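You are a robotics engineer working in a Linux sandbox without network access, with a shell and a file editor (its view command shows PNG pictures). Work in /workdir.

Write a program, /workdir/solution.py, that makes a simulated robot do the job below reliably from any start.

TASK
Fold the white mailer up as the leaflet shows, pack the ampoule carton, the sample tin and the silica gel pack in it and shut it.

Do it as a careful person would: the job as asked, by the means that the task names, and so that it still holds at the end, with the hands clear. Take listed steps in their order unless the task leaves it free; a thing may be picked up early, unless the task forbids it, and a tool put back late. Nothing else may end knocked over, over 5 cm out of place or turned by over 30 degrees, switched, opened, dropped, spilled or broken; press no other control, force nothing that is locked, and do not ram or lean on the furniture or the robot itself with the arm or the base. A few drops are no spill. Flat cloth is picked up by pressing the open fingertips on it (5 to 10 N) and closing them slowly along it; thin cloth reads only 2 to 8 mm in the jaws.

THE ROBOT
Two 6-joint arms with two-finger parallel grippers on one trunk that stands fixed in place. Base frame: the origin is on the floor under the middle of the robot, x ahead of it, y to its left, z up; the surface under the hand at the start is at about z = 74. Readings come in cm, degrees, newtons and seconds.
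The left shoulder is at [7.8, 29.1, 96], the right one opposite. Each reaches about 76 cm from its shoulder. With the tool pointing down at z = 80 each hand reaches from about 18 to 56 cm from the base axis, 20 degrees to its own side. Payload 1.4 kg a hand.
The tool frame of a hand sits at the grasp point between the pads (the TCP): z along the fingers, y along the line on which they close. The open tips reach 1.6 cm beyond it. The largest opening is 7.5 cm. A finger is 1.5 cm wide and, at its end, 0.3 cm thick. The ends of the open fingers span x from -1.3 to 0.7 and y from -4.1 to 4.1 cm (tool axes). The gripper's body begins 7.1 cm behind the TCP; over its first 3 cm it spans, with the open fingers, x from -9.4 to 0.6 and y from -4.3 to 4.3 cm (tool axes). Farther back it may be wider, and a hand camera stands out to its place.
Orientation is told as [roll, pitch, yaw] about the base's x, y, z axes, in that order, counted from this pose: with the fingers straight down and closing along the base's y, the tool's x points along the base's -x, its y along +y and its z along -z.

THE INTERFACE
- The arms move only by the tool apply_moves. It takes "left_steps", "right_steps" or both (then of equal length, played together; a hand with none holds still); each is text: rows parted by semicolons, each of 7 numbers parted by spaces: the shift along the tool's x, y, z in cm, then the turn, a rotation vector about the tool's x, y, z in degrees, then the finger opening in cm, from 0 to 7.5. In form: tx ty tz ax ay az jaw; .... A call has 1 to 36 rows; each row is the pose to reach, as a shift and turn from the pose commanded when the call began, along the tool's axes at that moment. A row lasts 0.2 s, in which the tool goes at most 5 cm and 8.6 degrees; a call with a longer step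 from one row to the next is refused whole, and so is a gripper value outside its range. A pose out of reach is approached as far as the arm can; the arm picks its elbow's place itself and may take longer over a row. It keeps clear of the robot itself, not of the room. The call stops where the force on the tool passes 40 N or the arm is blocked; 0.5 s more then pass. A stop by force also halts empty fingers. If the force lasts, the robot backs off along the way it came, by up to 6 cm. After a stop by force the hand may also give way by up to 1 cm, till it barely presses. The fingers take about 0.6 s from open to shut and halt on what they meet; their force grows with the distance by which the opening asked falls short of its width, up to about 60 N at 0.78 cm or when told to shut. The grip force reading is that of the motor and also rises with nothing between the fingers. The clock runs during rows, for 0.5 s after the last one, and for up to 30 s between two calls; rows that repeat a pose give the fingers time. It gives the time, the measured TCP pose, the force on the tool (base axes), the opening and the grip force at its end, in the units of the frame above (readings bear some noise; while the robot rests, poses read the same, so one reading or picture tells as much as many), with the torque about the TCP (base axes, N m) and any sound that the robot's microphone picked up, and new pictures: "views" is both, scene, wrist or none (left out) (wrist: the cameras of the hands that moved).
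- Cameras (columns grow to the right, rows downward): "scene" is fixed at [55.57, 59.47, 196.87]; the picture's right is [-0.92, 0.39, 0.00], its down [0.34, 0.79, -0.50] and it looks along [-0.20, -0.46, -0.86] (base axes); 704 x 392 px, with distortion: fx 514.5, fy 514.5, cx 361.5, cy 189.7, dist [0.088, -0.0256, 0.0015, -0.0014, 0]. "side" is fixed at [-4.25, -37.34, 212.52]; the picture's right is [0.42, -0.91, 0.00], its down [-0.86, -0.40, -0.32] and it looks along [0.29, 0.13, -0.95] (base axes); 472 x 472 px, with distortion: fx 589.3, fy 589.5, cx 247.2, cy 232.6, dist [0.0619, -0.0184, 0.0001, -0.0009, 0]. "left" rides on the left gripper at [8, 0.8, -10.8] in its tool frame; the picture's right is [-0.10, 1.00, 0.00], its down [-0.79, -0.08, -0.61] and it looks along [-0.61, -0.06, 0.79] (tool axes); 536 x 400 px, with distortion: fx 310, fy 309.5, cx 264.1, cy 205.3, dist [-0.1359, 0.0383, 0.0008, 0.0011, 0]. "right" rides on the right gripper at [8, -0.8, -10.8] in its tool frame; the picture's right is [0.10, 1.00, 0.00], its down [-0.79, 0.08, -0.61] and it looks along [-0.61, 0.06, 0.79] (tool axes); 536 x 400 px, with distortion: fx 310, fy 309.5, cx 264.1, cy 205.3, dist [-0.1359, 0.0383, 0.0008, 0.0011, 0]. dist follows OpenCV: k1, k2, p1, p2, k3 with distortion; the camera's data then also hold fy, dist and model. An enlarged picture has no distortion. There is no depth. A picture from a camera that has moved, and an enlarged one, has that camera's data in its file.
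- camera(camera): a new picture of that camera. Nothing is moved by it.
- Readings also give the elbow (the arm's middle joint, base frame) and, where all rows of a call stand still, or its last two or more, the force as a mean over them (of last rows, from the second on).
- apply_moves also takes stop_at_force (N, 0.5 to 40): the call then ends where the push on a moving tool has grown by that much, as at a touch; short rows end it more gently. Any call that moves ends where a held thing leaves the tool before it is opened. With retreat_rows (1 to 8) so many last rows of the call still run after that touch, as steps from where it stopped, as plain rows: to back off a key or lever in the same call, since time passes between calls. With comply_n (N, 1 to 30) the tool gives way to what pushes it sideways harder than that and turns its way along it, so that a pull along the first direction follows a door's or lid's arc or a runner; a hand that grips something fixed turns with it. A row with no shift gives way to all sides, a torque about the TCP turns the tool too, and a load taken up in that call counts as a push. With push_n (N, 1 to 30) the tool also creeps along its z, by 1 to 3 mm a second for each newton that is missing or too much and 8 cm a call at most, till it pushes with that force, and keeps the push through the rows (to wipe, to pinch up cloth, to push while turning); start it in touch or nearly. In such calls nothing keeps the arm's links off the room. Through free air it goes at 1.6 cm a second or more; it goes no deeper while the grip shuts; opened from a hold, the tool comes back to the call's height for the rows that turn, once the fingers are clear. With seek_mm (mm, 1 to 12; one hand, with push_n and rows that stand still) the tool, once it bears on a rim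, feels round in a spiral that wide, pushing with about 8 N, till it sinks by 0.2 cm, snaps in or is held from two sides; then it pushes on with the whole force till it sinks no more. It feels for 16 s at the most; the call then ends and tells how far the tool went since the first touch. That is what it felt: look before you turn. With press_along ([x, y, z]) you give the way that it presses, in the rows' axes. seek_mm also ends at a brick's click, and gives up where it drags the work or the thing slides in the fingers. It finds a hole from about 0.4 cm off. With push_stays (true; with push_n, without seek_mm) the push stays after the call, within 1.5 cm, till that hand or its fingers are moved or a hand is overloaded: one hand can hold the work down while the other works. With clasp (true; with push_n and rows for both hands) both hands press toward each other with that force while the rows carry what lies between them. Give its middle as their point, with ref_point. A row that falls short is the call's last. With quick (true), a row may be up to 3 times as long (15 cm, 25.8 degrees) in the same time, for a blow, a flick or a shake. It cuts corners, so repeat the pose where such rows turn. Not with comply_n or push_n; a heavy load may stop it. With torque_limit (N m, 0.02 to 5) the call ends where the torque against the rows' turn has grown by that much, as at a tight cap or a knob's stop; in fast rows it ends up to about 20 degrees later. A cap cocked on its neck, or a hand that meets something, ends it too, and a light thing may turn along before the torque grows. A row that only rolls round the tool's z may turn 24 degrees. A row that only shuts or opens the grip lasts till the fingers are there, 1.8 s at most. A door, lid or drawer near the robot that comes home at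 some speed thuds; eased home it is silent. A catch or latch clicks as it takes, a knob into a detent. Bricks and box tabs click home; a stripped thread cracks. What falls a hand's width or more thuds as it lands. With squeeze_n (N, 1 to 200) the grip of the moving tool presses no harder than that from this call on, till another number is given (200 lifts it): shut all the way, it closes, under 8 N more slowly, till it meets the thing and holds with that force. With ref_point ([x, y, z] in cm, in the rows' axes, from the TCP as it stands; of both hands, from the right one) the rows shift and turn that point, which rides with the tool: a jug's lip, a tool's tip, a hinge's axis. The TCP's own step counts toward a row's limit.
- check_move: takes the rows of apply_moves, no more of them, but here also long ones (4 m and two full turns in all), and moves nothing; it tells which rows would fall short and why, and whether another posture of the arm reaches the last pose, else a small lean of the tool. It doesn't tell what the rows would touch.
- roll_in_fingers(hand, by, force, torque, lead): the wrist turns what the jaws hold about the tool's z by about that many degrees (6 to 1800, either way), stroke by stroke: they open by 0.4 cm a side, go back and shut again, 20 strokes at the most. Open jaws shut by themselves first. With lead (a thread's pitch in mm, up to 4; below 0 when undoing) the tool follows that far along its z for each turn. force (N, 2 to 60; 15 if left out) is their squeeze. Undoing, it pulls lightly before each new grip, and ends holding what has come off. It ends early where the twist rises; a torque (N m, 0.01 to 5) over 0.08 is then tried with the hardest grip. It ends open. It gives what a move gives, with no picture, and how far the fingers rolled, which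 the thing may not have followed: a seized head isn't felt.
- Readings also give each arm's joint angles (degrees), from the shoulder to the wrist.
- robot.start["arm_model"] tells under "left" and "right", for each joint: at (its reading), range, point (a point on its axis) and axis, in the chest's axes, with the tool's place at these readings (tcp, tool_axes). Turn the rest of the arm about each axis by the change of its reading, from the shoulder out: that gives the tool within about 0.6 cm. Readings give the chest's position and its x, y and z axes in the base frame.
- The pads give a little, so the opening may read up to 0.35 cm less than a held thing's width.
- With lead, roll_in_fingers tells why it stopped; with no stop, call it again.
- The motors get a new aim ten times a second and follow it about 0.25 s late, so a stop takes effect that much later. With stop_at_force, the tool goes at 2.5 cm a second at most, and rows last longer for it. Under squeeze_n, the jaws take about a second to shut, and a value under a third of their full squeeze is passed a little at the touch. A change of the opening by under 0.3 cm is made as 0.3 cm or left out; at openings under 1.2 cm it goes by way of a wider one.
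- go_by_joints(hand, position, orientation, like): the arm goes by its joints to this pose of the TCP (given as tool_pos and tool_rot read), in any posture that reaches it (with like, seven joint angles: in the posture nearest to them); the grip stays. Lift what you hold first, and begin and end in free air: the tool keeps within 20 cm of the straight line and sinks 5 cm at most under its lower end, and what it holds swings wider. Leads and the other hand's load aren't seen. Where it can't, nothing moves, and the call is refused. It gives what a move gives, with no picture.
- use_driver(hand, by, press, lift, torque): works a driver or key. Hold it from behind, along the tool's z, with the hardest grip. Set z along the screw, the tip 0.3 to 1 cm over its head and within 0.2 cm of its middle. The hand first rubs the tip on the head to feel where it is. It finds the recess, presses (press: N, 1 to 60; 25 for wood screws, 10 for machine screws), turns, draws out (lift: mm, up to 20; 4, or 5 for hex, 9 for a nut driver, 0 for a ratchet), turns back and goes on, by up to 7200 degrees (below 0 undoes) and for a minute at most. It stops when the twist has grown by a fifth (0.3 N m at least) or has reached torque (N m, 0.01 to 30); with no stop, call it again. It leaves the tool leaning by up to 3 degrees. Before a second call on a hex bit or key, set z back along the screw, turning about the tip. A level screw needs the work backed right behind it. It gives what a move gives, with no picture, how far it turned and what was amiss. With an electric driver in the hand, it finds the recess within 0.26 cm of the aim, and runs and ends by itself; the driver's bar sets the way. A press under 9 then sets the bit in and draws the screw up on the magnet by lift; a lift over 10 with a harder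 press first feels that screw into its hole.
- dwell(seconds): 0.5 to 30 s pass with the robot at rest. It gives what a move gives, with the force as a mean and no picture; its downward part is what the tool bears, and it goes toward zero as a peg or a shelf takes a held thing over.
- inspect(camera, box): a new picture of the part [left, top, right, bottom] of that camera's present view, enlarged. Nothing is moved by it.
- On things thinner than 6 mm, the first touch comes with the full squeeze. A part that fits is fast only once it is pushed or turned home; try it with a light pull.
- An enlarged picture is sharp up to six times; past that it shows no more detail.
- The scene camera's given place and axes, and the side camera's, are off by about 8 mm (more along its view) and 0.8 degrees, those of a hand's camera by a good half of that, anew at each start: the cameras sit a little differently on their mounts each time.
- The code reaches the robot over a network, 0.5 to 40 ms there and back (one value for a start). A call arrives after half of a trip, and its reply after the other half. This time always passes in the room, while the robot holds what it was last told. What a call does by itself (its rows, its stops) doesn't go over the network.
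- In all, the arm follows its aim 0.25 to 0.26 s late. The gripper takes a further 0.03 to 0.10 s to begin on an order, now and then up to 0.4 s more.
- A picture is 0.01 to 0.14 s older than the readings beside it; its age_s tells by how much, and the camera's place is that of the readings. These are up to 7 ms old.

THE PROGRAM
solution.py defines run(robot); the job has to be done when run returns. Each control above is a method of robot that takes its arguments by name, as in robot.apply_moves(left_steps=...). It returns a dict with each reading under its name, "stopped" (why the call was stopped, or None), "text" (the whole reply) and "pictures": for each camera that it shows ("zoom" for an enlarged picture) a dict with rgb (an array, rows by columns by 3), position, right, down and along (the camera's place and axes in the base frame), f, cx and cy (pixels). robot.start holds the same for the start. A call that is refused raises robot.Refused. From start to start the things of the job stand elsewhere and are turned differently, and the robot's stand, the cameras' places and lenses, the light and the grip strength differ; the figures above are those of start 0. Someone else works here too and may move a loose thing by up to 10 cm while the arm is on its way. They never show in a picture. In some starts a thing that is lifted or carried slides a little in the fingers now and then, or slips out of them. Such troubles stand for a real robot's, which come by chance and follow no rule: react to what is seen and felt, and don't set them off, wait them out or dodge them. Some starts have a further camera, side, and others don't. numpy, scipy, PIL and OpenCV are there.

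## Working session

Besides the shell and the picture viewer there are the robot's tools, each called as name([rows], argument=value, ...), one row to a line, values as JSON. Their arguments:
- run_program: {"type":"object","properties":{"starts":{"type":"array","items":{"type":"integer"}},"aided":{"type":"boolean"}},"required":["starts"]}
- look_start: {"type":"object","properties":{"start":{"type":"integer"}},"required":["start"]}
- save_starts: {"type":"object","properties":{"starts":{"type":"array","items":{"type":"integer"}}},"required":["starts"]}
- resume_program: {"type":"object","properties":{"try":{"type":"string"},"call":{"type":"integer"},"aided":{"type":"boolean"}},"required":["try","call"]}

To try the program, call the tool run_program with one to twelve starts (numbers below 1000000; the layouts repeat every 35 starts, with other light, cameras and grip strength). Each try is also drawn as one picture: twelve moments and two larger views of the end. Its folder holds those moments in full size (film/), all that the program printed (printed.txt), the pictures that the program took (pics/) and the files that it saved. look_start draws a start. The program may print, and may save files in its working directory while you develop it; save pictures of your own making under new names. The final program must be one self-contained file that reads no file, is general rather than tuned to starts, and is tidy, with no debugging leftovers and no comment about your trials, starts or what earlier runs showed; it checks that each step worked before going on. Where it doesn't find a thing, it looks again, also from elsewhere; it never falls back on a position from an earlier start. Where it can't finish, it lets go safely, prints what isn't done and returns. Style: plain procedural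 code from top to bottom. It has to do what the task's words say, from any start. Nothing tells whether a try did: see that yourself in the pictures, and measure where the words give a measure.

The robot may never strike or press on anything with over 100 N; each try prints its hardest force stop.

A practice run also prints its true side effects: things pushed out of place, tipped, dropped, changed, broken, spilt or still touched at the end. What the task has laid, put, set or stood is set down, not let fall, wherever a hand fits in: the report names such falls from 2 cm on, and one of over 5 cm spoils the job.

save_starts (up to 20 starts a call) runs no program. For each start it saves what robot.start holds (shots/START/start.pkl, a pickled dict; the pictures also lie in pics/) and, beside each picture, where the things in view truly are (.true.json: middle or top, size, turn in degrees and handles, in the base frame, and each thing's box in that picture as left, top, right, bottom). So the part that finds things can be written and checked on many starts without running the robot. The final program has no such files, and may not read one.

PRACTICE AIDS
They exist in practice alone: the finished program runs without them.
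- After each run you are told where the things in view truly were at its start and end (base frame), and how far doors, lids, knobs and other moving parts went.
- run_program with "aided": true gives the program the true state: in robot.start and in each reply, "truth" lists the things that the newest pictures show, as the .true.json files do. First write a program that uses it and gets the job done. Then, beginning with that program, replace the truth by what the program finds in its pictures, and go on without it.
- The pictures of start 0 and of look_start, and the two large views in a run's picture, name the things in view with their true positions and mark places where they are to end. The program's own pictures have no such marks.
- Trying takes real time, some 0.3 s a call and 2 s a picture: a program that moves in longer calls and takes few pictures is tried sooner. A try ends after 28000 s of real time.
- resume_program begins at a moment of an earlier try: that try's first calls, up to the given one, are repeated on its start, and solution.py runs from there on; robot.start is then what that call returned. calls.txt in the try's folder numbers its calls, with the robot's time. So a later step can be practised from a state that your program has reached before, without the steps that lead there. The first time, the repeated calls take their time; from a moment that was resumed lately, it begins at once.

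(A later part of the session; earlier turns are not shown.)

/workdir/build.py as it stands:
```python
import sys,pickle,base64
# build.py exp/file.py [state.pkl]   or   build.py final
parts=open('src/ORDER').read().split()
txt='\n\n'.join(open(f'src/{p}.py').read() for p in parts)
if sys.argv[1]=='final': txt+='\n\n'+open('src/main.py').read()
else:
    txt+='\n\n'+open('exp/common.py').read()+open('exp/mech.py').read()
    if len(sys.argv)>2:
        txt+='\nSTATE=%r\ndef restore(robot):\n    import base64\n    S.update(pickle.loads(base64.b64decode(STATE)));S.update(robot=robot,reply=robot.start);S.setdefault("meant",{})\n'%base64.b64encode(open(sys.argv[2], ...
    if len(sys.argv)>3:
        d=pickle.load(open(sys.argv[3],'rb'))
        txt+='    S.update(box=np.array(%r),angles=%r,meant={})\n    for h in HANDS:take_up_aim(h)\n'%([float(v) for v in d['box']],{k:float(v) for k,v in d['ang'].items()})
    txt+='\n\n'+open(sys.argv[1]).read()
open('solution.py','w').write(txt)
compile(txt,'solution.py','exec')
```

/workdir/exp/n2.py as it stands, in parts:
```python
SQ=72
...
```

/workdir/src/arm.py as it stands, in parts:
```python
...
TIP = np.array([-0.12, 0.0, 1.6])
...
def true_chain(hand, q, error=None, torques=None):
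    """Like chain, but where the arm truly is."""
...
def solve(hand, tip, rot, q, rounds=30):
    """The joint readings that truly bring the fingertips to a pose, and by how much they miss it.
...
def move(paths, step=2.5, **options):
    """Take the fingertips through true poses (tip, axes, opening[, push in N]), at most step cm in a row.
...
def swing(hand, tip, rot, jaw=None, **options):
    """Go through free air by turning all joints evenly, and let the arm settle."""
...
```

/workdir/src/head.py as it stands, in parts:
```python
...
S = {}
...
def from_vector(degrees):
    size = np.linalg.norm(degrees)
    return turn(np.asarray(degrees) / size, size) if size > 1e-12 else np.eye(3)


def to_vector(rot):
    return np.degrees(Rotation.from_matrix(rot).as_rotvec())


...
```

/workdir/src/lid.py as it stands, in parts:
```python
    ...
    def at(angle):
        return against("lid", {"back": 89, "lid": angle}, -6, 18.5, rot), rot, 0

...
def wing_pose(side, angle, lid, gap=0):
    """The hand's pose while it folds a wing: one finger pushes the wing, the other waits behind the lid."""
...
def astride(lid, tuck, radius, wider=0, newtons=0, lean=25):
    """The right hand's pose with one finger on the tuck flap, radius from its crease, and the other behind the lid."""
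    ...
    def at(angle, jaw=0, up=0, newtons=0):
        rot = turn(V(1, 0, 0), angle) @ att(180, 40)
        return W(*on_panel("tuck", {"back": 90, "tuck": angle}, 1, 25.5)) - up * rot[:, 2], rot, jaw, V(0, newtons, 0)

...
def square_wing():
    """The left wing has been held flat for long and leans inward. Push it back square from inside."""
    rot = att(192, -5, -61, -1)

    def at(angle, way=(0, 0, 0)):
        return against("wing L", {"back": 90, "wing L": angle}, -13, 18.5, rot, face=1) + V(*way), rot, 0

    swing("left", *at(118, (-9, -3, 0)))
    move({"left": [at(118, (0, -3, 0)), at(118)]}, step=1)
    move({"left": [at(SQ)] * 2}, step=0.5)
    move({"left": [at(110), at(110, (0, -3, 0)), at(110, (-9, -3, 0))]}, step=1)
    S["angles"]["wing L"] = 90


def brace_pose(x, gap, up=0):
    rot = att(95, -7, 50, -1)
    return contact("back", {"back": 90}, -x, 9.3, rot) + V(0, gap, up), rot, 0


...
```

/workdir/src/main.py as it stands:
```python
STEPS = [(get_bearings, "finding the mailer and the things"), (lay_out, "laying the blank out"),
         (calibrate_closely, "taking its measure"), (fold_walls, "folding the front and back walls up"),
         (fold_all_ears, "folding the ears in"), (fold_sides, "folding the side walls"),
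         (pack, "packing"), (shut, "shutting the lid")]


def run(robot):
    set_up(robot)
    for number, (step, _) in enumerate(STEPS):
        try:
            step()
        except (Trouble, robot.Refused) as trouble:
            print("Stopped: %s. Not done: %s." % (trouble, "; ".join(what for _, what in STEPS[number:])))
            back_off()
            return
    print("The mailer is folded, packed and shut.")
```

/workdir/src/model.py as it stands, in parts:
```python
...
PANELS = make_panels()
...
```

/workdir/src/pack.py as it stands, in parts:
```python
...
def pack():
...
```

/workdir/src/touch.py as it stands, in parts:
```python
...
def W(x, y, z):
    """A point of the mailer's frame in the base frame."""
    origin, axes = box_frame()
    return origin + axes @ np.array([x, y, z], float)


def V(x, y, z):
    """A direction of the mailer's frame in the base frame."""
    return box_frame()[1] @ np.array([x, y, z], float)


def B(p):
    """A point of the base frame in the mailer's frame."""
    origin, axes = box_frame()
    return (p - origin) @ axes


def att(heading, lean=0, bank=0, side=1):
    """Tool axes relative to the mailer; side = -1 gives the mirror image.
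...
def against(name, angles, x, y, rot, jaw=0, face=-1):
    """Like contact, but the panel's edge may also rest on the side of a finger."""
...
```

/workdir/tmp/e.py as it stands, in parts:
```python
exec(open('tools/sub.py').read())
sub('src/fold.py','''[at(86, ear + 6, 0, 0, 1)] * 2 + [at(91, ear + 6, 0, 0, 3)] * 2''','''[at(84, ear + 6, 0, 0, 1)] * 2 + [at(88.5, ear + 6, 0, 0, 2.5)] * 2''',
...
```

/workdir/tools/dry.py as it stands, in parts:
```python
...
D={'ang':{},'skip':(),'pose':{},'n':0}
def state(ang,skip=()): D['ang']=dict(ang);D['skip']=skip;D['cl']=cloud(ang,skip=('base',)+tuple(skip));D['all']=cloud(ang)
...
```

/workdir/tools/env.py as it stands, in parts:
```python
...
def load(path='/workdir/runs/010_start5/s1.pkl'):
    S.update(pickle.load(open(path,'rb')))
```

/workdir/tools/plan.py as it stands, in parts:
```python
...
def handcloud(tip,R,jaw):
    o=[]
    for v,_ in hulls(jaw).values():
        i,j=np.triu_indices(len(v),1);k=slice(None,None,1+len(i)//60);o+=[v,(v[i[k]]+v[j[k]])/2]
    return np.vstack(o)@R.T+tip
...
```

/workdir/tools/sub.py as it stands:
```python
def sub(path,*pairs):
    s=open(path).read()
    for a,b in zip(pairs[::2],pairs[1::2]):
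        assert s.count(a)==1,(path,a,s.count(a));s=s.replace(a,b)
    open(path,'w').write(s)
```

```bash
cd /workdir && cat tools/env.py | head -30; tail -30 runs/127_start1019/detail.txt; grep -n "" runs/127_start1019/trace.txt | sed -n 1,5p; wc -l runs/127_start1019/trace.txt; cat runs/127_start1019/trace.txt | cut -c1-220 | sed -n 1,60p
```

```text
import sys,pickle
sys.path.insert(0,'/workdir')
parts=open('/workdir/src/ORDER').read().split()
exec('\n\n'.join(open(f'/workdir/src/{p}.py').read() for p in parts)+'\n'+open('/workdir/exp/common.py').read()+open('/workdir/exp/mech.py').read())
def load(path='/workdir/runs/010_start5/s1.pkl'):
    S.update(pickle.load(open(path,'rb')))
48 job/run t785 [ 35.    2.6 -91.7] 218/248 t121  [0.12 0.07 0.35] {'WL': 172, 't': 122, 'WR': 91, 'TL': 81, 'beL': 90, 'IL': 98, 'OL': 90, 'B': 90, 'feL': 90, 'TR': 81, 'F': 90} 0
49 job/run t818 [  39.3    4.5 -117.6] 219/453  t127(true 105) l-1(true 18)  [0.07 0.09 0.38] {'t': 105, 'TL': 82, 'OL': 90, 'IL': 98, 'feL': 90, 'l': 18, 'WL': 84, 'WR': 91, 'TR': 81, 'F': 90, 'B': 90, 'IR': 98} 0
TROUBLE t 829.1 [('send', 2368), ('move', 326), ('move', 2355), ('job', 2400)] [] {'left': (array([-3. ,  6.6,  3.7]), array([-1.8, -0.4,  0.3])), 'right': (array([ 1.1, -0.7, 13. ]), array([1.2, 1.5, 1.2]))}
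1:765 swing:352/job:2382 L(-5.4,5.7,11.2|-0,-0,1|0.6,49) R(12.9,6.0,22.3|1,-0,-0|5.0,0) d 0.0,-0.1,-0.5  B91 F90 beL90 feL90 IL98 WL172 OL90 TL81 WR91 
2:768 crease_tuck:2061/job:2384 L(-5.4,5.7,11.2|-0,0,0|0.6,48) R(1.0,5.8,19.9|0,1,1|5.0,0) d 0.1,-0.1,0.0  B91 F90 beL90 feL90 IL98 WL172 OL90 TL81 WR91 
3:769 crease_tuck:2062/job:2384 L(-5.4,5.7,11.2|-0,1,1|0.6,49) R(1.1,5.8,19.8|-1,1,2|0.2,53) d 0.0,-0.1,0.0  B91 F90 beL90 feL90 IL98 WL172 OL90 TL81 WR91 
4:774 crease_tuck:2065/job:2384 L(-5.4,5.9,11.2|-1,1,-0|0.6,49) R(1.2,4.5,18.3|-1,-2,-0|0.2,53) d -0.0,0.2,0.0  B90 beL90 feL90 IL98 WL172 OL90 TL81 WR91 TR81 t78 
5:778 crease_tuck:2066/job:2384 L(-5.4,5.9,11.2|0,0,0|0.6,49) R(5.4,2.0,23.8|-1,0,0|3.5,0) d -0.0,0.1,0.0  B90 F90 beL90 feL90 IL98 WL172 OL90 TL81 WR91 t38 
22 runs/127_start1019/trace.txt
765 swing:352/job:2382 L(-5.4,5.7,11.2|-0,-0,1|0.6,49) R(12.9,6.0,22.3|1,-0,-0|5.0,0) d 0.0,-0.1,-0.5  B91 F90 beL90 feL90 IL98 WL172 OL90 TL81 WR91 
768 crease_tuck:2061/job:2384 L(-5.4,5.7,11.2|-0,0,0|0.6,48) R(1.0,5.8,19.9|0,1,1|5.0,0) d 0.1,-0.1,0.0  B91 F90 beL90 feL90 IL98 WL172 OL90 TL81 WR91 
769 crease_tuck:2062/job:2384 L(-5.4,5.7,11.2|-0,1,1|0.6,49) R(1.1,5.8,19.8|-1,1,2|0.2,53) d 0.0,-0.1,0.0  B91 F90 beL90 feL90 IL98 WL172 OL90 TL81 WR91 
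774 crease_tuck:2065/job:2384 L(-5.4,5.9,11.2|-1,1,-0|0.6,49) R(1.2,4.5,18.3|-1,-2,-0|0.2,53) d -0.0,0.2,0.0  B90 beL90 feL90 IL98 WL172 OL90 TL81 WR91 TR81 t78 
778 crease_tuck:2066/job:2384 L(-5.4,5.9,11.2|0,0,0|0.6,49) R(5.4,2.0,23.8|-1,0,0|3.5,0) d -0.0,0.1,0.0  B90 F90 beL90 feL90 IL98 WL172 OL90 TL81 WR91 t38 
780 fold_tuck:2075/job:2385 L(-5.4,5.9,11.2|-0,-1,0|0.6,49) R(1.0,5.4,22.7|1,-0,2|0.0,40) d -0.0,0.1,0.0  B90 F90 beL90 feL90 IL98 WL172 OL90 TL81 WR91 t38 
784 fold_tuck:2077/job:2385 L(-5.4,5.8,11.2|1,1,0|0.6,48) R(1.3,4.1,16.6|2,-4,0|5.8,1) d 0.1,0.0,0.0  B90 beL90 feL90 IL98 WL172 OL90 TL81 WR91 TR81 t110 
785 fold_tuck:2078/job:2385 L(-5.4,5.8,11.2|-1,0,0|0.6,49) R(1.0,4.1,16.2|1,-0,4|3.7,0) d 0.1,0.0,0.0  B90 beL90 feL90 IL98 WL172 OL90 TL81 WR91 TR81 t122 
787 job:2389/run:2418 L(-5.3,5.9,11.2|-1,-0,0|0.6,49) R(1.0,3.8,17.1|2,-1,1|4.3,0) d 0.2,0.1,-0.1  B90 F90 feL90 IL98 WL172 OL90 TL81 WR91 TR81 t108 
788 set_jaw:643/leave_wing:2037 L(-5.3,5.8,11.1|-1,-2,1|2.0,0) R(1.0,3.8,17.1|2,-0,0|4.3,0) d 0.1,0.2,-0.6  B90 F90 feL90 IL98 WL159 OL90 TL81 WR91 TR81 t108 
790 leave_wing:2038/job:2390 L(-8.9,5.0,11.5|0,-1,1|5.6,0) R(1.0,3.8,17.1|1,0,1|4.3,0) d 0.1,0.2,-0.6  B90 feL90 IL98 WL104 OL90 TL81 IR98 WR91 TR81 t107 
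792 shift:638/leave_wing:2039 L(-15.8,5.1,14.7|1,-1,1|5.6,0) R(1.0,3.8,17.1|2,-0,2|4.3,0) d 0.1,0.2,-0.6  B90 feL90 IL98 WL104 OL90 TL81 IR98 WR91 TR81 t107 
799 swing:352/square_wing:2088 L(-13.5,-0.6,12.6|1,2,-1|0.0,36) R(1.0,3.8,17.1|1,0,1|4.3,1) d 0.1,0.2,-0.6  B90 feL90 IL98 WL104 OL90 TL81 IR98 WR91 TR81 t107 
802 square_wing:2089/job:2391 L(-4.9,2.3,12.7|-1,-1,2|0.0,36) R(1.0,3.8,17.2|0,-0,1|4.3,0) d 0.1,0.2,-0.6  B90 F90 feL90 IL98 WL104 OL90 TL81 WR91 TR81 t106 
805 square_wing:2090/job:2391 L(-8.9,1.1,12.7|1,0,-1|0.0,36) R(1.0,3.8,17.2|1,-1,2|4.3,0) d 0.1,0.2,-0.6  B90 F90 feL90 IL98 WL72 OL90 TL81 WR91 TR81 t106 
808 square_wing:2091/job:2391 L(-14.4,-1.3,12.7|2,0,-1|0.0,36) R(1.0,3.8,17.2|1,-0,0|4.3,1) d 0.1,0.2,-0.6  B90 feL90 IL98 WL84 OL90 TL81 IR98 WR91 TR81 t106 
810 job:2392/run:2418 L(-14.4,-1.3,12.7|2,0,-2|0.0,35) R(1.1,3.8,16.1|-1,-0,4|3.8,0) d 0.1,0.2,-0.6  B90 feL90 IL98 WL84 OL90 TL81 l4 IR98 WR91 TR81 t120 
816 swing:352/job:2393 L(-20.2,6.0,12.0|-0,-0,1|0.0,35) R(0.5,4.5,16.3|-1,0,3|3.8,1) d -2.1,4.4,-25.9  B90 feL90 IL98 WL84 OL90 TL82 l18 IR98 WR91 TR81 t106 
818 swing:352/job:2394 L(-13.1,8.8,5.4|0,-3,1|0.0,36) R(0.5,4.4,16.2|-1,0,2|3.8,2) d -2.0,4.4,-25.5  B90 F90 feL90 IL98 WL84 OL90 TL82 l18 WR91 TR81 t105 
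822 job:2396/run:2418 L(-3.0,7.2,3.3|0,1,-0|0.0,36) R(2.3,1.1,16.2|-0,-0,2|3.8,1) d 0.0,0.2,0.4  B90 IL98 WL84 OL90 TL82 l19 IR98 WR91 OR90 TR81 t104 
824 job:2397/run:2418 L(-3.0,6.9,3.8|-0,2,2|0.0,36) R(2.6,0.9,16.1|-0,-1,4|3.8,1) d 0.5,-0.6,6.5  B91 F90 IL97 WL84 OL90 TL82 l16 beR90 WR91 TR81 t107 
829 job:2400/run:2418 L(-3.0,6.6,3.7|1,-1,0|0.0,36) R(1.1,-0.7,13.0|-2,0,1|3.4,1) d 0.1,-1.1,7.3  B91 F90 IL97 WL87 OL90 TL82 l29 beR90 WR91 TR81 t137 TROUBLE right hand out of reach, approached as far as the arm can: ro
```

```bash
cd /workdir && cat > tmp/sw.py <<'EOF'
exec(open('/workdir/tools/dry.py').read())
load('/workdir/runs/125_start1019/pack.pkl')
import sys
def path(hand,A,Bp,q0=None,verbose=False):
    if q0 is None:
        q0=S['arm'][hand]['at'].copy()
        for roll in (q0[5],90,-90):
            q,m=solve(hand,A[0],A[1],np.r_[q0[:5],roll])
            if m<.05:break
        q0=q
    for roll in (q0[5],90,-90):
        q1,m=solve(hand,Bp[0],Bp[1],np.r_[q0[:5],roll])
        if m<.05:break
    w=[]
    for t in np.linspace(0,1,21):
        q=q0+t*(q1-q0);tp,tr=true_chain(hand,q)[:2];tip=tp+tr@TIP
        hc=handcloud(tip,tr,0);d=np.linalg.norm(hc[:,None]-D['all'][0][None,::3],axis=2)
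        w.append((d.min(),t,B(tip).round(1),D['all'][1][::3][d.min(0).argmin()]))
        if verbose:print('   ',round(t,2),w[-1][2],round(d.min(),1),w[-1][3])
    b=min(w,key=lambda x:x[0]);print('q0',q0.round(),'q1',q1.round(),'miss %.2f'%m,'min %.1f at %.2f'%b[:2],b[2],b[3]);return q1
ang=dict.fromkeys(PANELS,0.);ang.update({'back':90,'front':90,'wall L':90,'wall R':90,'top L':82,'top R':82,'inner L':98,'inner R':98,'wing L':90,'wing R':91,'tuck':107,'front ear L':90,'front ear R':90,'back ear L':90,'back ear R':90})
for box in ([35,2.6,-91.7],[35,-1,-92],[38,3,-92],[41,-1,-92],[41,3,-92]):
    S['box']=np.array(box,float);state(ang);print(box)
    p,rot,jaw=wing_pose(-1,85,-1);E=(p+V(-7,0,3),rot)
    r=att(192,-5,-61,-1)
    P=(against("wing L", {"back": 90, "wing L": 118}, -13, 18.5, r, face=1)+V(-9,-3,0),r)
    P2=(against("wing L", {"back": 90, "wing L": 110}, -13, 18.5, r, face=1)+V(-9,-3,0),r)
    G=(W(-20,6,12),att(50,-20,25,-1));Br=brace_pose(13,2,2)
    q=path('left',E,P)
    path('left',P2,G,q,verbose=box[1]==2.6)
    q=path('left',P2,E,q)
    q=path('left',E,G,q)
    q=path('left',G,Br,q)
EOF
python3 tmp/sw.py
```

```text
[35, 2.6, -91.7]
q0 [-10.  40.  98.  66.  38.  66.] q1 [ 49.   3. 166. -38. 126. -69.] miss 0.00 min 0.6 at 0.55 [-14.   -1.3   2.1] wing L
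    0.0 [-13.6  -0.6  12.7] 4.0 wing L
    0.05 [-13.5   0.3  11.5] 3.2 wing L
    0.1 [-13.5   1.1  10.4] 2.2 wing L
    0.15 [-13.7   1.9   9.3] 1.4 wing L
    0.2 [-13.9   2.5   8.2] 0.6 wing L
    0.25 [-14.1   3.    7.3] 0.4 wing L
    0.3 [-14.4   3.4   6.5] 0.0 wing L
    0.35 [-14.8   3.7   5.8] 0.3 wing L
    0.4 [-15.2   3.9   5.3] 0.5 wing L
    0.45 [-15.5   4.    4.9] 0.7 wing L
    0.5 [-15.9   4.1   4.7] 0.6 wing L
    0.55 [-16.3   4.2   4.6] 0.7 lid
    0.6 [-16.6   4.2   4.8] 2.5 lid
    0.65 [-17.    4.2   5.1] 4.7 lid
    0.7 [-17.3   4.3   5.6] 6.1 lid
    0.75 [-17.7   4.4   6.3] 7.4 wing L
    0.8 [-18.    4.5   7.1] 8.4 top L
    0.85 [-18.4   4.7   8.1] 8.8 top L
    0.9 [-18.9   5.1   9.3] 9.5 top L
    0.95 [-19.4   5.5  10.6] 10.4 wall L
    1.0 [-20.   6.  12.] 11.3 wing L
q0 [ 49.   3. 166. -38. 126. -69.] q1 [-6. 38. 89. 63. 59. 26.] miss 0.00 min 0.0 at 0.30 [-14.4   3.4   6.5] wing L
q0 [ 49.   3. 166. -38. 126. -69.] q1 [-10.  40.  98.  66.  38.  66.] miss 0.00 min 0.6 at 0.45 [-14.   -1.3   2.1] wing L
q0 [-10.  40.  98.  66.  38.  66.] q1 [-6. 38. 89. 63. 59. 26.] miss 0.00 min 7.3 at 0.00 [-15.9   5.   14.5] wing L
q0 [-6. 38. 89. 63. 59. 26.] q1 [  2.  64.  62.  74.  42. -15.] miss 0.00 min 4.1 at 1.00 [-13.    8.7   5.5] wall L
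[35, -1, -92]
q0 [ -4.  38. 102.  58.  37.  75.] q1 [ 55.   7. 159. -34. 130. -64.] miss 0.00 min 0.6 at 0.55 [-14.1  -1.3   2.2] wing L
q0 [ 55.   7. 159. -34. 130. -64.] q1 [-1. 37. 90. 60. 59. 32.] miss 0.00 min 0.2 at 0.35 [-15.    3.5   5.8] wing L
q0 [ 55.   7. 159. -34. 130. -64.] q1 [ -4.  38. 102.  58.  37.  75.] miss 0.00 min 0.6 at 0.45 [-14.1  -1.3   2.2] wing L
q0 [ -4.  38. 102.  58.  37.  75.] q1 [-1. 37. 90. 60. 59. 32.] miss 0.00 min 7.3 at 0.00 [-15.9   5.   14.5] wing L
q0 [-1. 37. 90. 60. 59. 32.] q1 [ 6. 64. 63. 69. 41. -9.] miss 0.00 min 4.1 at 1.00 [-13.    8.7   5.5] wall L
[38, 3, -92]
q0 [-9. 46. 87. 71. 38. 66.] q1 [ 42.   7. 162. -42. 120. -74.] miss 0.00 min 0.2 at 0.55 [-13.6  -0.6   1.9] wing L
q0 [ 42.   7. 162. -42. 120. -74.] q1 [-6. 45. 77. 69. 59. 26.] miss 0.00 min 0.3 at 0.25 [-14.    3.5   7.1] wing L
q0 [ 42.   7. 162. -42. 120. -74.] q1 [-9. 46. 87. 71. 38. 66.] miss 0.00 min 0.2 at 0.45 [-13.6  -0.6   1.9] wing L
q0 [-9. 46. 87. 71. 38. 66.] q1 [-6. 45. 77. 69. 59. 26.] miss 0.00 min 7.3 at 0.00 [-15.9   5.   14.5] wing L
q0 [-6. 45. 77. 69. 59. 26.] q1 [  2.  75.  40.  86.  42. -16.] miss 0.00 min 4.1 at 1.00 [-13.    8.7   5.5] wall L
[41, -1, -92]
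q0 [-3. 49. 81. 67. 36. 76.] q1 [ 44.  14. 151. -37. 122. -72.] miss 0.00 min 0.4 at 0.55 [-13.4  -0.3   2.2] wing L
q0 [ 44.  14. 151. -37. 122. -72.] q1 [-1. 50. 66. 70. 59. 32.] miss 0.00 min 0.2 at 0.50 [-15.8   5.1   4.6] wing L
q0 [ 44.  14. 151. -37. 122. -72.] q1 [-3. 49. 81. 67. 36. 76.] miss 0.00 min 0.4 at 0.45 [-13.4  -0.3   2.2] wing L
q0 [-3. 49. 81. 67. 36. 76.] q1 [-1. 50. 66. 70. 59. 32.] miss 0.00 min 7.3 at 0.00 [-15.9   5.   14.5] wing L
q0 [-1. 50. 66. 70. 59. 32.] q1 [ 6. 83. 23. 86. 41. -7.] miss 0.21 min 4.1 at 1.00 [-13.    8.7   5.5] wall L
[41, 3, -92]
q0 [-9. 52. 76. 76. 38. 67.] q1 [ 38.  11. 157. -42. 116. -76.] miss 0.00 min 0.3 at 0.55 [-13.4  -0.    1.9] wing L
q0 [ 38.  11. 157. -42. 116. -76.] q1 [-6. 52. 63. 74. 59. 27.] miss 0.00 min 0.2 at 0.30 [-14.3   4.7   6.2] wing L
q0 [ 38.  11. 157. -42. 116. -76.] q1 [-9. 52. 76. 76. 38. 67.] miss 0.00 min 0.3 at 0.45 [-13.4  -0.    1.9] wing L
q0 [-9. 52. 76. 76. 38. 67.] q1 [-6. 52. 63. 74. 59. 27.] miss 0.00 min 7.3 at 0.00 [-15.9   5.   14.5] wing L
q0 [-6. 52. 63. 74. 59. 27.] q1 [  1.  80.  29.  86.  42. -12.] miss 0.31 min 4.1 at 1.00 [-13.    8.7   5.5] wall L
```

```bash
cd /workdir && cat > tmp/sw2.py <<'EOF'
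exec(open('/workdir/tmp/sw.py').read().split("for box in")[0])
def cart(hand,poses,q=None,verbose=False):
    if q is None:
        q0=S['arm'][hand]['at'].copy()
        for roll in (q0[5],90,-90):
            q,m=solve(hand,poses[0][0],poses[0][1],np.r_[q0[:5],roll])
            if m<.05:break
    L=S['arm'][hand]['limits'];out=[]
    oc=handcloud(*astride(0,107,4.2)[:3])
    for A,Bp in zip(poses,poses[1:]):
        v=to_vector(Bp[1]@A[1].T);w=[];n=int(max(np.linalg.norm(v)/7,np.linalg.norm(Bp[0]-A[0])/2.5))+1
        for t in np.arange(1,n+1)/n:
            tip=A[0]+t*(Bp[0]-A[0]);R=from_vector(t*v)@A[1];qo=q;q,m=solve(hand,tip,R,q)
            hc=handcloud(tip,R,0);d=np.linalg.norm(hc[:,None]-D['all'][0][None,::3],axis=2).min()
            do=np.linalg.norm(hc[:,None]-oc[None],axis=2).min()
            w.append((d,do,hc[:,2].min()-74,hc[hc[:,2]<93,0].min() if (hc[:,2]<93).any() else 99,np.minimum(q-L[:,0],L[:,1]-q).min(),-m,-np.abs(q-qo).max()))
            if verbose:print('   ',q.round(),np.round(w[-1],1))
        print('  turn %.0f'%np.linalg.norm(v),'card,other,table,x,limit,miss,dq',np.min(w,0).round(1),q.round())
    return q
print(S['arm']['left']['limits'].T)
for box in ([35,2.6,-91.7],[35,-1,-92],[38,3,-92],[41,-1,-92],[41,3,-92]):
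    S['box']=np.array(box,float);state(ang);print(box)
    p,rot,jaw=wing_pose(-1,85,-1);E=(p+V(-7,0,3),rot)
    r=att(192,-5,-61,-1)
    P=(against("wing L", {"back": 90, "wing L": 118}, -13, 18.5, r, face=1)+V(-9,-3,0),r)
    P1=(P[0]+V(-6,0,2),r)
    G=(W(-20,6,12),att(50,-20,25,-1));Br=brace_pose(13,2,2)
    cart('left',[E,P1,P,P1,G],verbose=box[1]==2.6)
EOF
python3 tmp/sw2.py
```

```text
[[-148.  -88.    2.  -88.    2. -118.]
 [ 173.  118.  175.   88.  178.  118.]]
[35, 2.6, -91.7]
    [-11.  38. 104.  62.  35.  72.] [ 7.5 15.9 11.1 35.6 26.3 -0.  -5.3]
    [-12.  37. 109.  56.  31.  78.] [ 7.7 16.4 10.3 34.  29.5 -0.  -6.2]
    [-13.  34. 115.  49.  28.  85.] [ 7.9 16.6  9.6 31.8 26.4 -0.  -7.4]
    [-14.  32. 121.  41.  25.  94.] [ 8.1 16.8  9.  29.7 23.5 -0.  -9.1]
    [-14.  29. 128.  30.  23. 105.] [  8.3  16.9   8.5  27.5  12.6  -0.  -11.3]
    [-15.  27. 134.  20.  21. 116.] [  8.5  17.1   8.   23.8   2.   -0.1 -10.6]
    [-16.  29. 134.  23.  19. 116.] [ 8.7 17.3  7.7 21.5  2.  -0.4 -2.9]
    [-16.  30. 133.  26.  17. 116.] [ 8.9 17.4  7.5 19.2  2.  -0.7 -3. ]
    [-17.  32. 133.  29.  15. 116.] [ 9.  17.6  7.4 17.1  2.  -1.  -3. ]
    [-18.  33. 133.  32.  12. 116.] [ 9.2 17.8  7.4 15.2  2.  -1.3 -3.1]
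    [-18.  35. 133.  35.  10. 116.] [ 9.2 17.9  7.5 13.5  2.  -1.6 -3.2]
    [-18.  37. 133.  38.   7. 116.] [ 9.3 18.   7.7 13.5  2.  -1.9 -3.2]
    [-19.  39. 133.  42.   4. 116.] [ 9.4 18.1  8.1 11.8  2.  -2.2 -3.3]
    [-19.  39. 133.  46.   4. 116.] [ 9.5 18.2  8.5 10.4  2.  -2.4 -4.6]
    [-20.  39. 133.  51.   4. 116.] [ 9.5 18.2  9.   9.2  2.  -2.7 -4.8]
    [-21.  40. 133.  56.   4. 116.] [ 9.5 17.9  9.7  8.3  2.  -3.  -4.8]
    [-21.  40. 133.  61.   4. 116.] [ 9.5 17.1 10.4  7.3  2.  -3.2 -4.9]
    [-22.  40. 133.  65.   4. 116.] [ 9.4 15.9 11.2  6.6  2.  -3.5 -4.2]
    [-23.  40. 133.  69.   4. 116.] [ 9.3 14.8 12.  11.5  2.  -3.8 -4. ]
    [-23.  41. 133.  74.   4. 116.] [ 9.3 13.6 12.9 11.5  2.  -4.  -4.6]
    [-24.  42. 133.  79.   4. 116.] [ 9.1 12.6 13.8 16.9  2.  -4.3 -5.3]
    [-25.  43. 133.  84.   4. 116.] [ 9.  11.6 14.4 17.3  2.  -4.5 -5.4]
  turn 148 card,other,table,x,limit,miss,dq [  7.5  11.6   7.4   6.6   2.   -4.5 -11.3] [-25.  43. 133.  84.   4. 116.]
    [-20.  45. 131.  86.   4. 116.] [ 7.4 10.5 13.8 17.3  2.  -4.8 -4.2]
    [-146.  116.  172.  -12.   87.   89.] [   5.6    9.6   13.1   17.2    2.    -6.8 -125.5]
    [-146.  116.  171.  -12.   91.   90.] [ 4.   8.9 12.4 17.2  2.  -7.4 -4.2]
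  turn 0 card,other,table,x,limit,miss,dq [   4.     8.9   12.4   17.2    2.    -7.4 -125.5] [-146.  116.  171.  -12.   91.   90.]
    [-146.  116.  172.  -12.   87.   89.] [ 5.6  9.6 13.1 17.2  2.  -6.8 -4.2]
    [-146.  116.  173.  -13.   82.   88.] [ 7.4 10.5 13.8 17.3  2.  -6.4 -4.4]
    [-146.  116.  173.  -13.   78.   86.] [ 9.  11.6 14.4 17.3  2.  -6.2 -4.5]
  turn 0 card,other,table,x,limit,miss,dq [ 5.6  9.6 13.1 17.2  2.  -6.8 -4.5] [-146.  116.  173.  -13.   78.   86.]
    [-146.  116.  173.  -13.   78.   91.] [ 8.6 10.6 14.3 22.4  2.  -6.5 -4.5]
    [-146.  116.  173.  -12.   78.   95.] [ 8.2  9.8 14.2 23.5  2.  -6.9 -4.6]
    [-146.  116.  173.  -11.   77.  100.] [ 7.8  9.1 14.  22.6  2.  -7.3 -4.6]
    [-146.  116.  173.  -11.   77.  105.] [ 7.1  8.8 13.9 22.3  2.  -7.6 -4.8]
    [-146.  116.  173.  -10.   76.  110.] [ 6.4  8.7 13.8 23.7  2.  -8.  -4.9]
    [-146.  116.  173.   -9.   76.  115.] [ 6.   8.4 13.6 23.5  2.  -8.4 -5.1]
    [-146.  116.  173.   -9.   76.  116.] [ 5.8  7.8 13.5 23.3  2.  -8.8 -1.3]
    [-146.  116.  173.   -9.   75.  116.] [ 5.9  7.2 13.4 23.3  2.  -9.2 -0.2]
    [-146.  116.  173.   -9.   75.  116.] [ 6.   7.  13.3 23.4  2.  -9.6 -0.2]
    [-146.  116.  173.   -9.   75.  116.] [  6.2   7.1  13.2  23.5   2.  -10.   -0.2]
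    [-146.  116.  173.   -9.   75.  116.] [  6.4   7.8  13.1  33.6   2.  -10.5  -0.2]
    [-146.  116.  172.   -9.   75.  116.] [  6.9   8.6  13.   34.4   2.  -10.9  -0.2]
    [-146.  116.  172.   -9.   75.  116.] [  7.8   9.7  13.   36.3   2.  -11.4  -0.2]
    [-146.  116.  172.   -8.   74.  116.] [  8.7  10.7  12.9  36.9   2.  -11.8  -0.2]
    [-146.  116.  172.   -8.   74.  116.] [  9.2  12.1  12.8  37.5   2.  -12.3  -0.2]
    [-146.  116.  172.   -8.   74.  116.] [  9.9  13.8  12.7  38.    2.  -12.8  -0.2]
    [-146.  116.  171.   -8.   74.  116.] [ 10.5  14.9  12.6  38.4   2.  -13.3  -0.2]
    [-146.  116.  171.   -8.   74.  116.] [ 10.8  15.4  12.5  38.7   2.  -13.7  -0.2]
    [-146.  116.  171.   -8.   74.  116.] [ 11.2  16.1  12.4  39.    2.  -14.2  -0.2]
    [-146.  116.  171.   -8.   73.  116.] [ 11.3  15.8  12.2  39.2   2.  -14.7  -0.2]
    [-146.  116.  171.   -7.   73.  116.] [ 11.3  15.4  12.   38.7   2.  -15.2  -0.2]
    [-146.  116.  170.   -7.   73.  116.] [ 11.3  15.2  11.8  38.8   2.  -15.7  -0.2]
    [-146.  116.  170.   -7.   73.  116.] [ 11.3  15.2  11.7  38.8   2.  -16.2  -0.2]
  turn 157 card,other,table,x,limit,miss,dq [  5.8   7.   11.7  22.3   2.  -16.2  -5.1] [-146.  116.  170.   -7.   73.  116.]
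[35, -1, -92]
  turn 148 card,other,table,x,limit,miss,dq [  7.5  11.6   7.4   6.8   2.   -5.  -11.4] [-17.  44. 129.  86.   4. 116.]
  turn 0 card,other,table,x,limit,miss,dq [   4.     8.9   12.4   17.2    2.    -9.  -129.1] [-146.  116.  171.  -11.   98.   92.]
  turn 0 card,other,table,x,limit,miss,dq [ 5.6  9.6 13.1 17.3  2.  -8.2 -4.2] [-146.  116.  173.  -12.   86.   88.]
  turn 157 card,other,table,x,limit,miss,dq [  5.8   7.   11.7  22.4   2.  -16.9  -5.2] [-146.  116.  170.   -7.   80.  116.]
[38, 3, -92]
  turn 148 card,other,table,x,limit,miss,dq [  7.5  11.6   7.4   9.8   2.   -4.6 -11.6] [-23.  46. 124.  86.   4. 116.]
  turn 0 card,other,table,x,limit,miss,dq [ 4.   8.9 12.4 20.2  2.  -5.3 -3.8] [-11.  51. 118.  86.   4. 116.]
  turn 0 card,other,table,x,limit,miss,dq [ 5.6  9.6 13.1 20.3  2.  -5.1 -3.8] [-23.  46. 124.  86.   4. 116.]
  turn 157 card,other,table,x,limit,miss,dq [  5.8   7.   11.7  25.4   2.  -22.6 -76.3] [-84. 116. 158.  86.   9. 116.]
[41, -1, -92]
  turn 148 card,other,table,x,limit,miss,dq [  7.5  11.6   7.4  12.8   2.   -5.3 -12.4] [-14.  49. 113.  86.   4. 116.]
  turn 0 card,other,table,x,limit,miss,dq [ 4.   8.9 12.4 23.2  2.  -5.9 -3.4] [ -4.  55. 106.  86.   4. 116.]
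  turn 0 card,other,table,x,limit,miss,dq [ 5.6  9.6 13.1 23.3  2.  -5.7 -3.4] [-14.  49. 113.  86.   4. 116.]
  turn 157 card,other,table,x,limit,miss,dq [  5.8   7.   11.7  28.4   2.  -26.2 -58.9] [-80. 116. 158.  86.   9. 116.]
[41, 3, -92]
  turn 148 card,other,table,x,limit,miss,dq [  7.5  11.6   7.4  12.8   2.   -4.8 -12.4] [-21.  48. 116.  86.   4. 116.]
  turn 0 card,other,table,x,limit,miss,dq [ 4.   8.9 12.4 23.2  2.  -5.5 -3.4] [-10.  53. 110.  86.   4. 116.]
  turn 0 card,other,table,x,limit,miss,dq [ 5.6  9.6 13.1 23.3  2.  -5.2 -3.4] [-21.  48. 116.  86.   4. 116.]
  turn 157 card,other,table,x,limit,miss,dq [  5.8   7.   11.7  28.4   2.  -25.4 -72.8] [-85. 116. 158.  86.   9. 116.]
```

```bash
cd /workdir && cat > tmp/sw3.py <<'EOF'
exec(open('/workdir/tmp/sw2.py').read().split("print(S['arm']")[0])
S['box']=np.array([35,2.6,-91.7]);state(ang)
for q in ([20,21,132,14,82,-1],[22,20,128,12,92,-20]):
    R=true_chain('left',np.array(q,float))[1]
    r=minimize(lambda v:np.linalg.norm(to_vector(att(*v,-1)@R.T)),[90,0,0],method='Nelder-Mead');print(r.x,r.fun)
for box in ([35,2.6,-91.7],[35,-1,-92],[38,3,-92],[41,-1,-92],[41,3,-92]):
    S['box']=np.array(box,float);state(ang);print(box)
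    p,rot,jaw=wing_pose(-1,85,-1);E=(p+V(-7,0,3),rot)
    r=att(192,-5,-61,-1)
    P=(against("wing L", {"back": 90, "wing L": 118}, -13, 18.5, r, face=1)+V(-9,-3,0),r)
    P1=(P[0]+V(-3,0,2),r)
    M=(W(-20,2,16),att(*eval(sys.argv[1]),-1))
    G=(W(-20,6,12),att(50,-20,25,-1));Br=brace_pose(13,2,2)
    cart('left',[E,M,P,M,G],verbose=box[1]==2.6 and len(sys.argv)>2)
    q=path('left',E,M);q=path('left',M,P,q);q=path('left',P,M,q);q=path('left',M,G,q)
EOF
python3 tmp/sw3.py "(90,20,30)"
```

```text
[112.25  17.25   7.54] 5.110297701165848e-05
[128.75  21.87  -9.57] 5.068177719769213e-05
[35, 2.6, -91.7]
  turn 97 card,other,table,x,limit,miss,dq [ 7.6 13.3 12.2 36.1 22.  -0.  -4.8] [ -5.   6. 120.  39.  60.   5.]
  turn 123 card,other,table,x,limit,miss,dq [ 4.   6.3 12.4 17.2  9.4 -0.  -9.9] [ 49.   3. 166. -38. 126. -69.]
  turn 123 card,other,table,x,limit,miss,dq [ 4.   6.3 12.6 18.  12.2 -0.  -9.8] [ -5.   6. 120.  39.  60.   5.]
  turn 41 card,other,table,x,limit,miss,dq [11.3 15.2 11.7 36.3 24.7 -0.  -5.6] [-6. 38. 89. 63. 59. 26.]
q0 [-10.  40.  98.  66.  38.  66.] q1 [ -5.   6. 120.  39.  60.   5.] miss 0.00 min 7.3 at 0.10 [-15.9   4.2  14.8] wing L
q0 [ -5.   6. 120.  39.  60.   5.] q1 [ 49.   3. 166. -38. 126. -69.] miss 0.00 min 2.3 at 0.60 [-15.9   2.7   8.7] wing L
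q0 [ 49.   3. 166. -38. 126. -69.] q1 [ -5.   6. 120.  39.  60.   5.] miss 0.00 min 2.3 at 0.40 [-15.9   2.7   8.7] wing L
q0 [ -5.   6. 120.  39.  60.   5.] q1 [-6. 38. 89. 63. 59. 26.] miss 0.00 min 11.3 at 1.00 [-20.   6.  12.] wing L
[35, -1, -92]
  turn 97 card,other,table,x,limit,miss,dq [ 7.6 13.3 12.2 36.2 29.4 -0.  -5.2] [  2.   6. 121.  35.  63.  12.]
  turn 123 card,other,table,x,limit,miss,dq [ 4.   6.3 12.4 17.2 16.2 -0.  -8.8] [ 55.   7. 159. -33. 130. -64.]
  turn 123 card,other,table,x,limit,miss,dq [ 4.   6.3 12.6 18.1 18.9 -0.  -8.8] [  2.   6. 121.  35.  63.  12.]
  turn 41 card,other,table,x,limit,miss,dq [11.3 15.2 11.7 36.5 28.3 -0.  -5.5] [-1. 37. 90. 60. 59. 32.]
q0 [ -4.  38. 102.  58.  37.  75.] q1 [  2.   6. 121.  35.  63.  12.] miss 0.00 min 7.3 at 0.10 [-15.9   4.2  14.8] wing L
q0 [  2.   6. 121.  35.  63.  12.] q1 [ 55.   7. 159. -34. 130. -64.] miss 0.00 min 2.6 at 0.60 [-16.1   2.6   9. ] wing L
q0 [ 55.   7. 159. -34. 130. -64.] q1 [  2.   6. 121.  35.  62.  12.] miss 0.00 min 2.6 at 0.40 [-16.1   2.6   9. ] wing L
q0 [  2.   6. 121.  35.  62.  12.] q1 [-1. 37. 90. 60. 59. 32.] miss 0.00 min 11.2 at 0.65 [-19.9   4.7  13.7] wing L
[38, 3, -92]
  turn 97 card,other,table,x,limit,miss,dq [ 7.6 13.3 12.2 39.2 17.  -0.  -4.8] [ -5.  13. 112.  40.  60.   4.]
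  turn 123 card,other,table,x,limit,miss,dq [ 4.   6.3 12.4 20.2 12.7 -0.  -9.6] [ 42.   7. 162. -42. 120. -74.]
  turn 123 card,other,table,x,limit,miss,dq [ 4.   6.3 12.6 21.1 15.6 -0.  -9.5] [ -5.  13. 112.  40.  60.   4.]
  turn 41 card,other,table,x,limit,miss,dq [11.3 15.2 11.7 39.5 19.4 -0.  -6.6] [-6. 45. 77. 69. 59. 26.]
q0 [-9. 46. 87. 71. 38. 66.] q1 [ -5.  13. 112.  40.  60.   4.] miss 0.00 min 7.3 at 0.10 [-16.    4.2  14.8] wing L
q0 [ -5.  13. 112.  40.  60.   4.] q1 [ 42.   7. 162. -42. 120. -74.] miss 0.00 min 2.3 at 0.60 [-15.9   3.    8.7] wing L
q0 [ 42.   7. 162. -42. 120. -74.] q1 [ -5.  13. 112.  40.  60.   4.] miss 0.00 min 2.3 at 0.40 [-15.9   3.    8.7] wing L
q0 [ -5.  13. 112.  40.  60.   4.] q1 [-6. 45. 77. 69. 59. 26.] miss 0.00 min 11.3 at 1.00 [-20.   6.  12.] wing L
[41, -1, -92]
  turn 97 card,other,table,x,limit,miss,dq [ 7.6 13.3 12.2 42.2 20.9 -0.  -5.3] [  2.  18. 105.  38.  62.  12.]
  turn 123 card,other,table,x,limit,miss,dq [ 4.   6.3 12.4 23.2 24.2 -0.  -8.5] [ 44.  14. 151. -37. 122. -72.]
  turn 123 card,other,table,x,limit,miss,dq [ 4.   6.3 12.6 24.1 27.  -0.  -8.4] [  2.  18. 105.  38.  62.  12.]
  turn 41 card,other,table,x,limit,miss,dq [11.3 15.2 11.7 42.5 18.1 -0.  -7.7] [-1. 50. 66. 70. 59. 32.]
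q0 [-3. 49. 81. 67. 36. 76.] q1 [  2.  18. 105.  38.  62.  12.] miss 0.00 min 7.3 at 0.10 [-15.9   4.2  14.7] wing L
q0 [  2.  18. 105.  38.  62.  12.] q1 [ 44.  14. 151. -37. 122. -72.] miss 0.00 min 2.7 at 0.60 [-16.    2.9   9. ] wing L
q0 [ 44.  14. 151. -37. 122. -72.] q1 [  2.  18. 106.  38.  62.  12.] miss 0.00 min 2.7 at 0.40 [-16.    2.9   9. ] wing L
q0 [  2.  18. 106.  38.  62.  12.] q1 [-1. 50. 66. 70. 59. 32.] miss 0.00 min 11.2 at 0.80 [-20.    5.5  13. ] wing L
[41, 3, -92]
  turn 97 card,other,table,x,limit,miss,dq [ 7.6 13.3 12.2 42.2 12.5 -0.  -4.9] [ -4.  19. 104.  42.  60.   5.]
  turn 123 card,other,table,x,limit,miss,dq [ 4.   6.3 12.4 23.2 17.7 -0.  -9.1] [ 38.  11. 157. -42. 116. -76.]
  turn 123 card,other,table,x,limit,miss,dq [ 4.   6.3 12.6 24.1 20.6 -0.  -9.1] [ -4.  19. 104.  42.  60.   5.]
  turn 41 card,other,table,x,limit,miss,dq [11.3 15.2 11.7 42.5 13.7 -0.  -8.2] [-6. 52. 63. 74. 59. 27.]
q0 [-9. 52. 76. 76. 38. 67.] q1 [ -4.  19. 104.  42.  60.   5.] miss 0.00 min 7.3 at 0.10 [-16.    4.3  14.8] wing L
q0 [ -4.  19. 104.  42.  60.   5.] q1 [ 38.  11. 157. -42. 116. -76.] miss 0.00 min 2.4 at 0.60 [-15.9   3.1   8.7] wing L
q0 [ 38.  11. 157. -42. 116. -76.] q1 [ -4.  19. 104.  42.  60.   5.] miss 0.00 min 2.4 at 0.40 [-15.9   3.1   8.7] wing L
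q0 [ -4.  19. 104.  42.  60.   5.] q1 [-6. 52. 63. 74. 59. 27.] miss 0.00 min 11.3 at 1.00 [-20.   6.  12.] wing L
```

```bash
cd /workdir && python3 - <<'EOF'
exec(open('tools/sub.py').read())
sub('src/lid.py','''    swing("left", *at(118, (-9, -3, 0)))
    move({"left": [at(118, (0, -3, 0)), at(118)]}, step=1)
    move({"left": [at(SQ)] * 2}, step=0.5)
    move({"left": [at(110), at(110, (0, -3, 0)), at(110, (-9, -3, 0))]}, step=1)
''','''    aside = W(-20, 2, 16), att(90, 20, 30, -1), 0
    move({"left": [aside, at(118, (-9, -3, 0))]})
    move({"left": [at(118, (0, -3, 0)), at(118)]}, step=1)
    move({"left": [at(SQ)] * 2}, step=0.5)
    move({"left": [at(110), at(110, (0, -3, 0)), at(110, (-9, -3, 0))]}, step=1)
    move({"left": [aside]})
''')
EOF
python3 build.py exp/n2.py runs/125_start1019/pack.pkl runs/125_start1019/snap52.pkl
```

```text
(no output)
```

resume_program(try="runs/125_start1019", call=520, aided=true)

```text
start 1019: the program ran to its end; ended at 845 s after 46 calls; force stops 0; side effects: none; picture: runs/128_start1019/film.png
truly, at the start (base frame, cm): white mailer middle [31.0, 14.0, 74.1], turned -98.0 degrees; ampoule carton middle [34.2, 42.7, 74.8], turned -104.0 degrees; white mailer inside top [31.3, 13.9, 74.3], turned -98.0 degrees; sample tin middle [55.2, 39.4, 74.8], turned 9.0 degrees; silica gel pack middle [44.2, -21.0, 74.8], turned 21.0 degrees; white mailer right outer wall middle [29.1, 1.5, 74.1], turned to -0.0 degrees (shut 90.0, open 0.0); white mailer right wall top middle [28.6, -2.1, 74.1], turned to 0.0 degrees (shut 90.0, open 0.0); white mailer right inner wall middle [28.0, -5.5, 74.1], turned to 0.0 degrees (shut 90.0, open 0.0); white mailer right front ear middle [20.3, 3.8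, 74.1], turned to -0.0 degrees (shut 90.0, open 0.0); white mailer right back ear middle [38.2, 1.1, 74.1], turned to 0.0 degrees (shut 90.0, open 0.0); white mailer left wall top middle [33.3, 30.0, 74.1], turned to 0.0 degrees (shut 90.0, open 0.0); white mailer left outer wall middle [32.8, 26.4, 74.1], turned to -0.0 degrees (shut 90.0, open 0.0); white mailer left inner wall middle [33.9, 33.5, 74.1], turned to 0.0 degrees (shut 90.0, open 0.0); white mailer left front ear middle [23.7, 26.8, 74.1], turned to -0.0 degrees (shut 90.0, open 0.0); white mailer left back ear middle [41.6, 24.1, 74.1], turned to 0.0 degrees (shut 90.0, open 0.0); white mailer front wall middle [21.9, 15.3, 74.1], turned to 0.0 degrees (shut 90.0, open 0.0)
truly, at the end (base frame, cm): white mailer middle [33.6, 3.7, 74.1], turned -93.0 degrees; ampoule carton middle [33.5, 2.7, 75.1], turned 177.0 degrees; white mailer inside top [34.0, 3.7, 74.3], turned -93.0 degrees; sample tin middle [33.7, 7.3, 75.1], turned -104.0 degrees; silica gel pack middle [33.5, -1.6, 75.1], turned 176.0 degrees; white mailer left wall top middle [34.1, 12.7, 80.7], turned to 81.2 degrees (shut 90.0, open 0.0); white mailer right wall top middle [33.1, -5.3, 80.7], turned to 80.9 degrees (shut 90.0, open 0.0); white mailer left outer wall middle [34.1, 13.0, 77.4], turned to 89.6 degrees (shut 90.0, open 0.0); white mailer left lid wing middle [34.1, 11.9, 78.0], turned to 89.2 degrees (shut 90.0, open 0.0); white mailer left inner wall middle [34.1, 12.3, 77.6], turned to 98.1 degrees (shut 90.0, open 0.0); white mailer right outer wall middle [33.1, -5.7, 77.4], turned to 89.6 degrees (shut 90.0, open 0.0); white mailer right lid wing middle [33.2, -4.5, 78.0], turned to 91.2 degrees (shut 90.0, open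 0.0); white mailer right inner wall middle [33.1, -5.0, 77.6], turned to 98.4 degrees (shut 90.0, open 0.0); white mailer lid middle [33.6, 3.7, 80.4], turned to 91.1 degrees (shut 90.0, open 0.0); white mailer front wall middle [27.7, 4.0, 77.4], turned to 89.2 degrees (shut 90.0, open 0.0); white mailer tuck flap middle [28.0, 4.0, 77.3], turned to 88.5 degrees (shut 90.0, open 0.0)
truly, parts that move: white mailer right outer wall turns from 90 (shut) to 0 (open) degrees: -0 at the start, -0 to 89.6 on the way, 89.6 at the end; white mailer right wall top turns from 90 (shut) to 0 (open) degrees: 0 at the start, 0 to 80.9 on the way, 80.9 at the end; white mailer right inner wall turns from 90 (shut) to 0 (open) degrees: 0 at the start, 0 to 98.5 on the way, 98.4 at the end; white mailer right front ear turns from 90 (shut) to 0 (open) degrees: -0 at the start, -0 to 89.5 on the way, 89.5 at the end; white mailer right back ear turns from 90 (shut) to 0 (open) degrees: 0 at the start, 0 to 0 on the way, 0 at the end; white mailer left wall top turns from 90 (shut) to 0 (open) degrees: 0 at the start, 0 to 81.2 on the way, 81.2 at the end; white mailer left outer wall turns from 90 (shut) to 0 (open) degrees: -0 at the start, -0 to 89.6 on the way, 89.6 at the end; white mailer left inner wall turns from 90 (shut) to 0 (open) degrees: 0 at the start, 0 to 98.2 on the way, 98.1 at the end
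shut True
DONE locked 10 t 843.9
```

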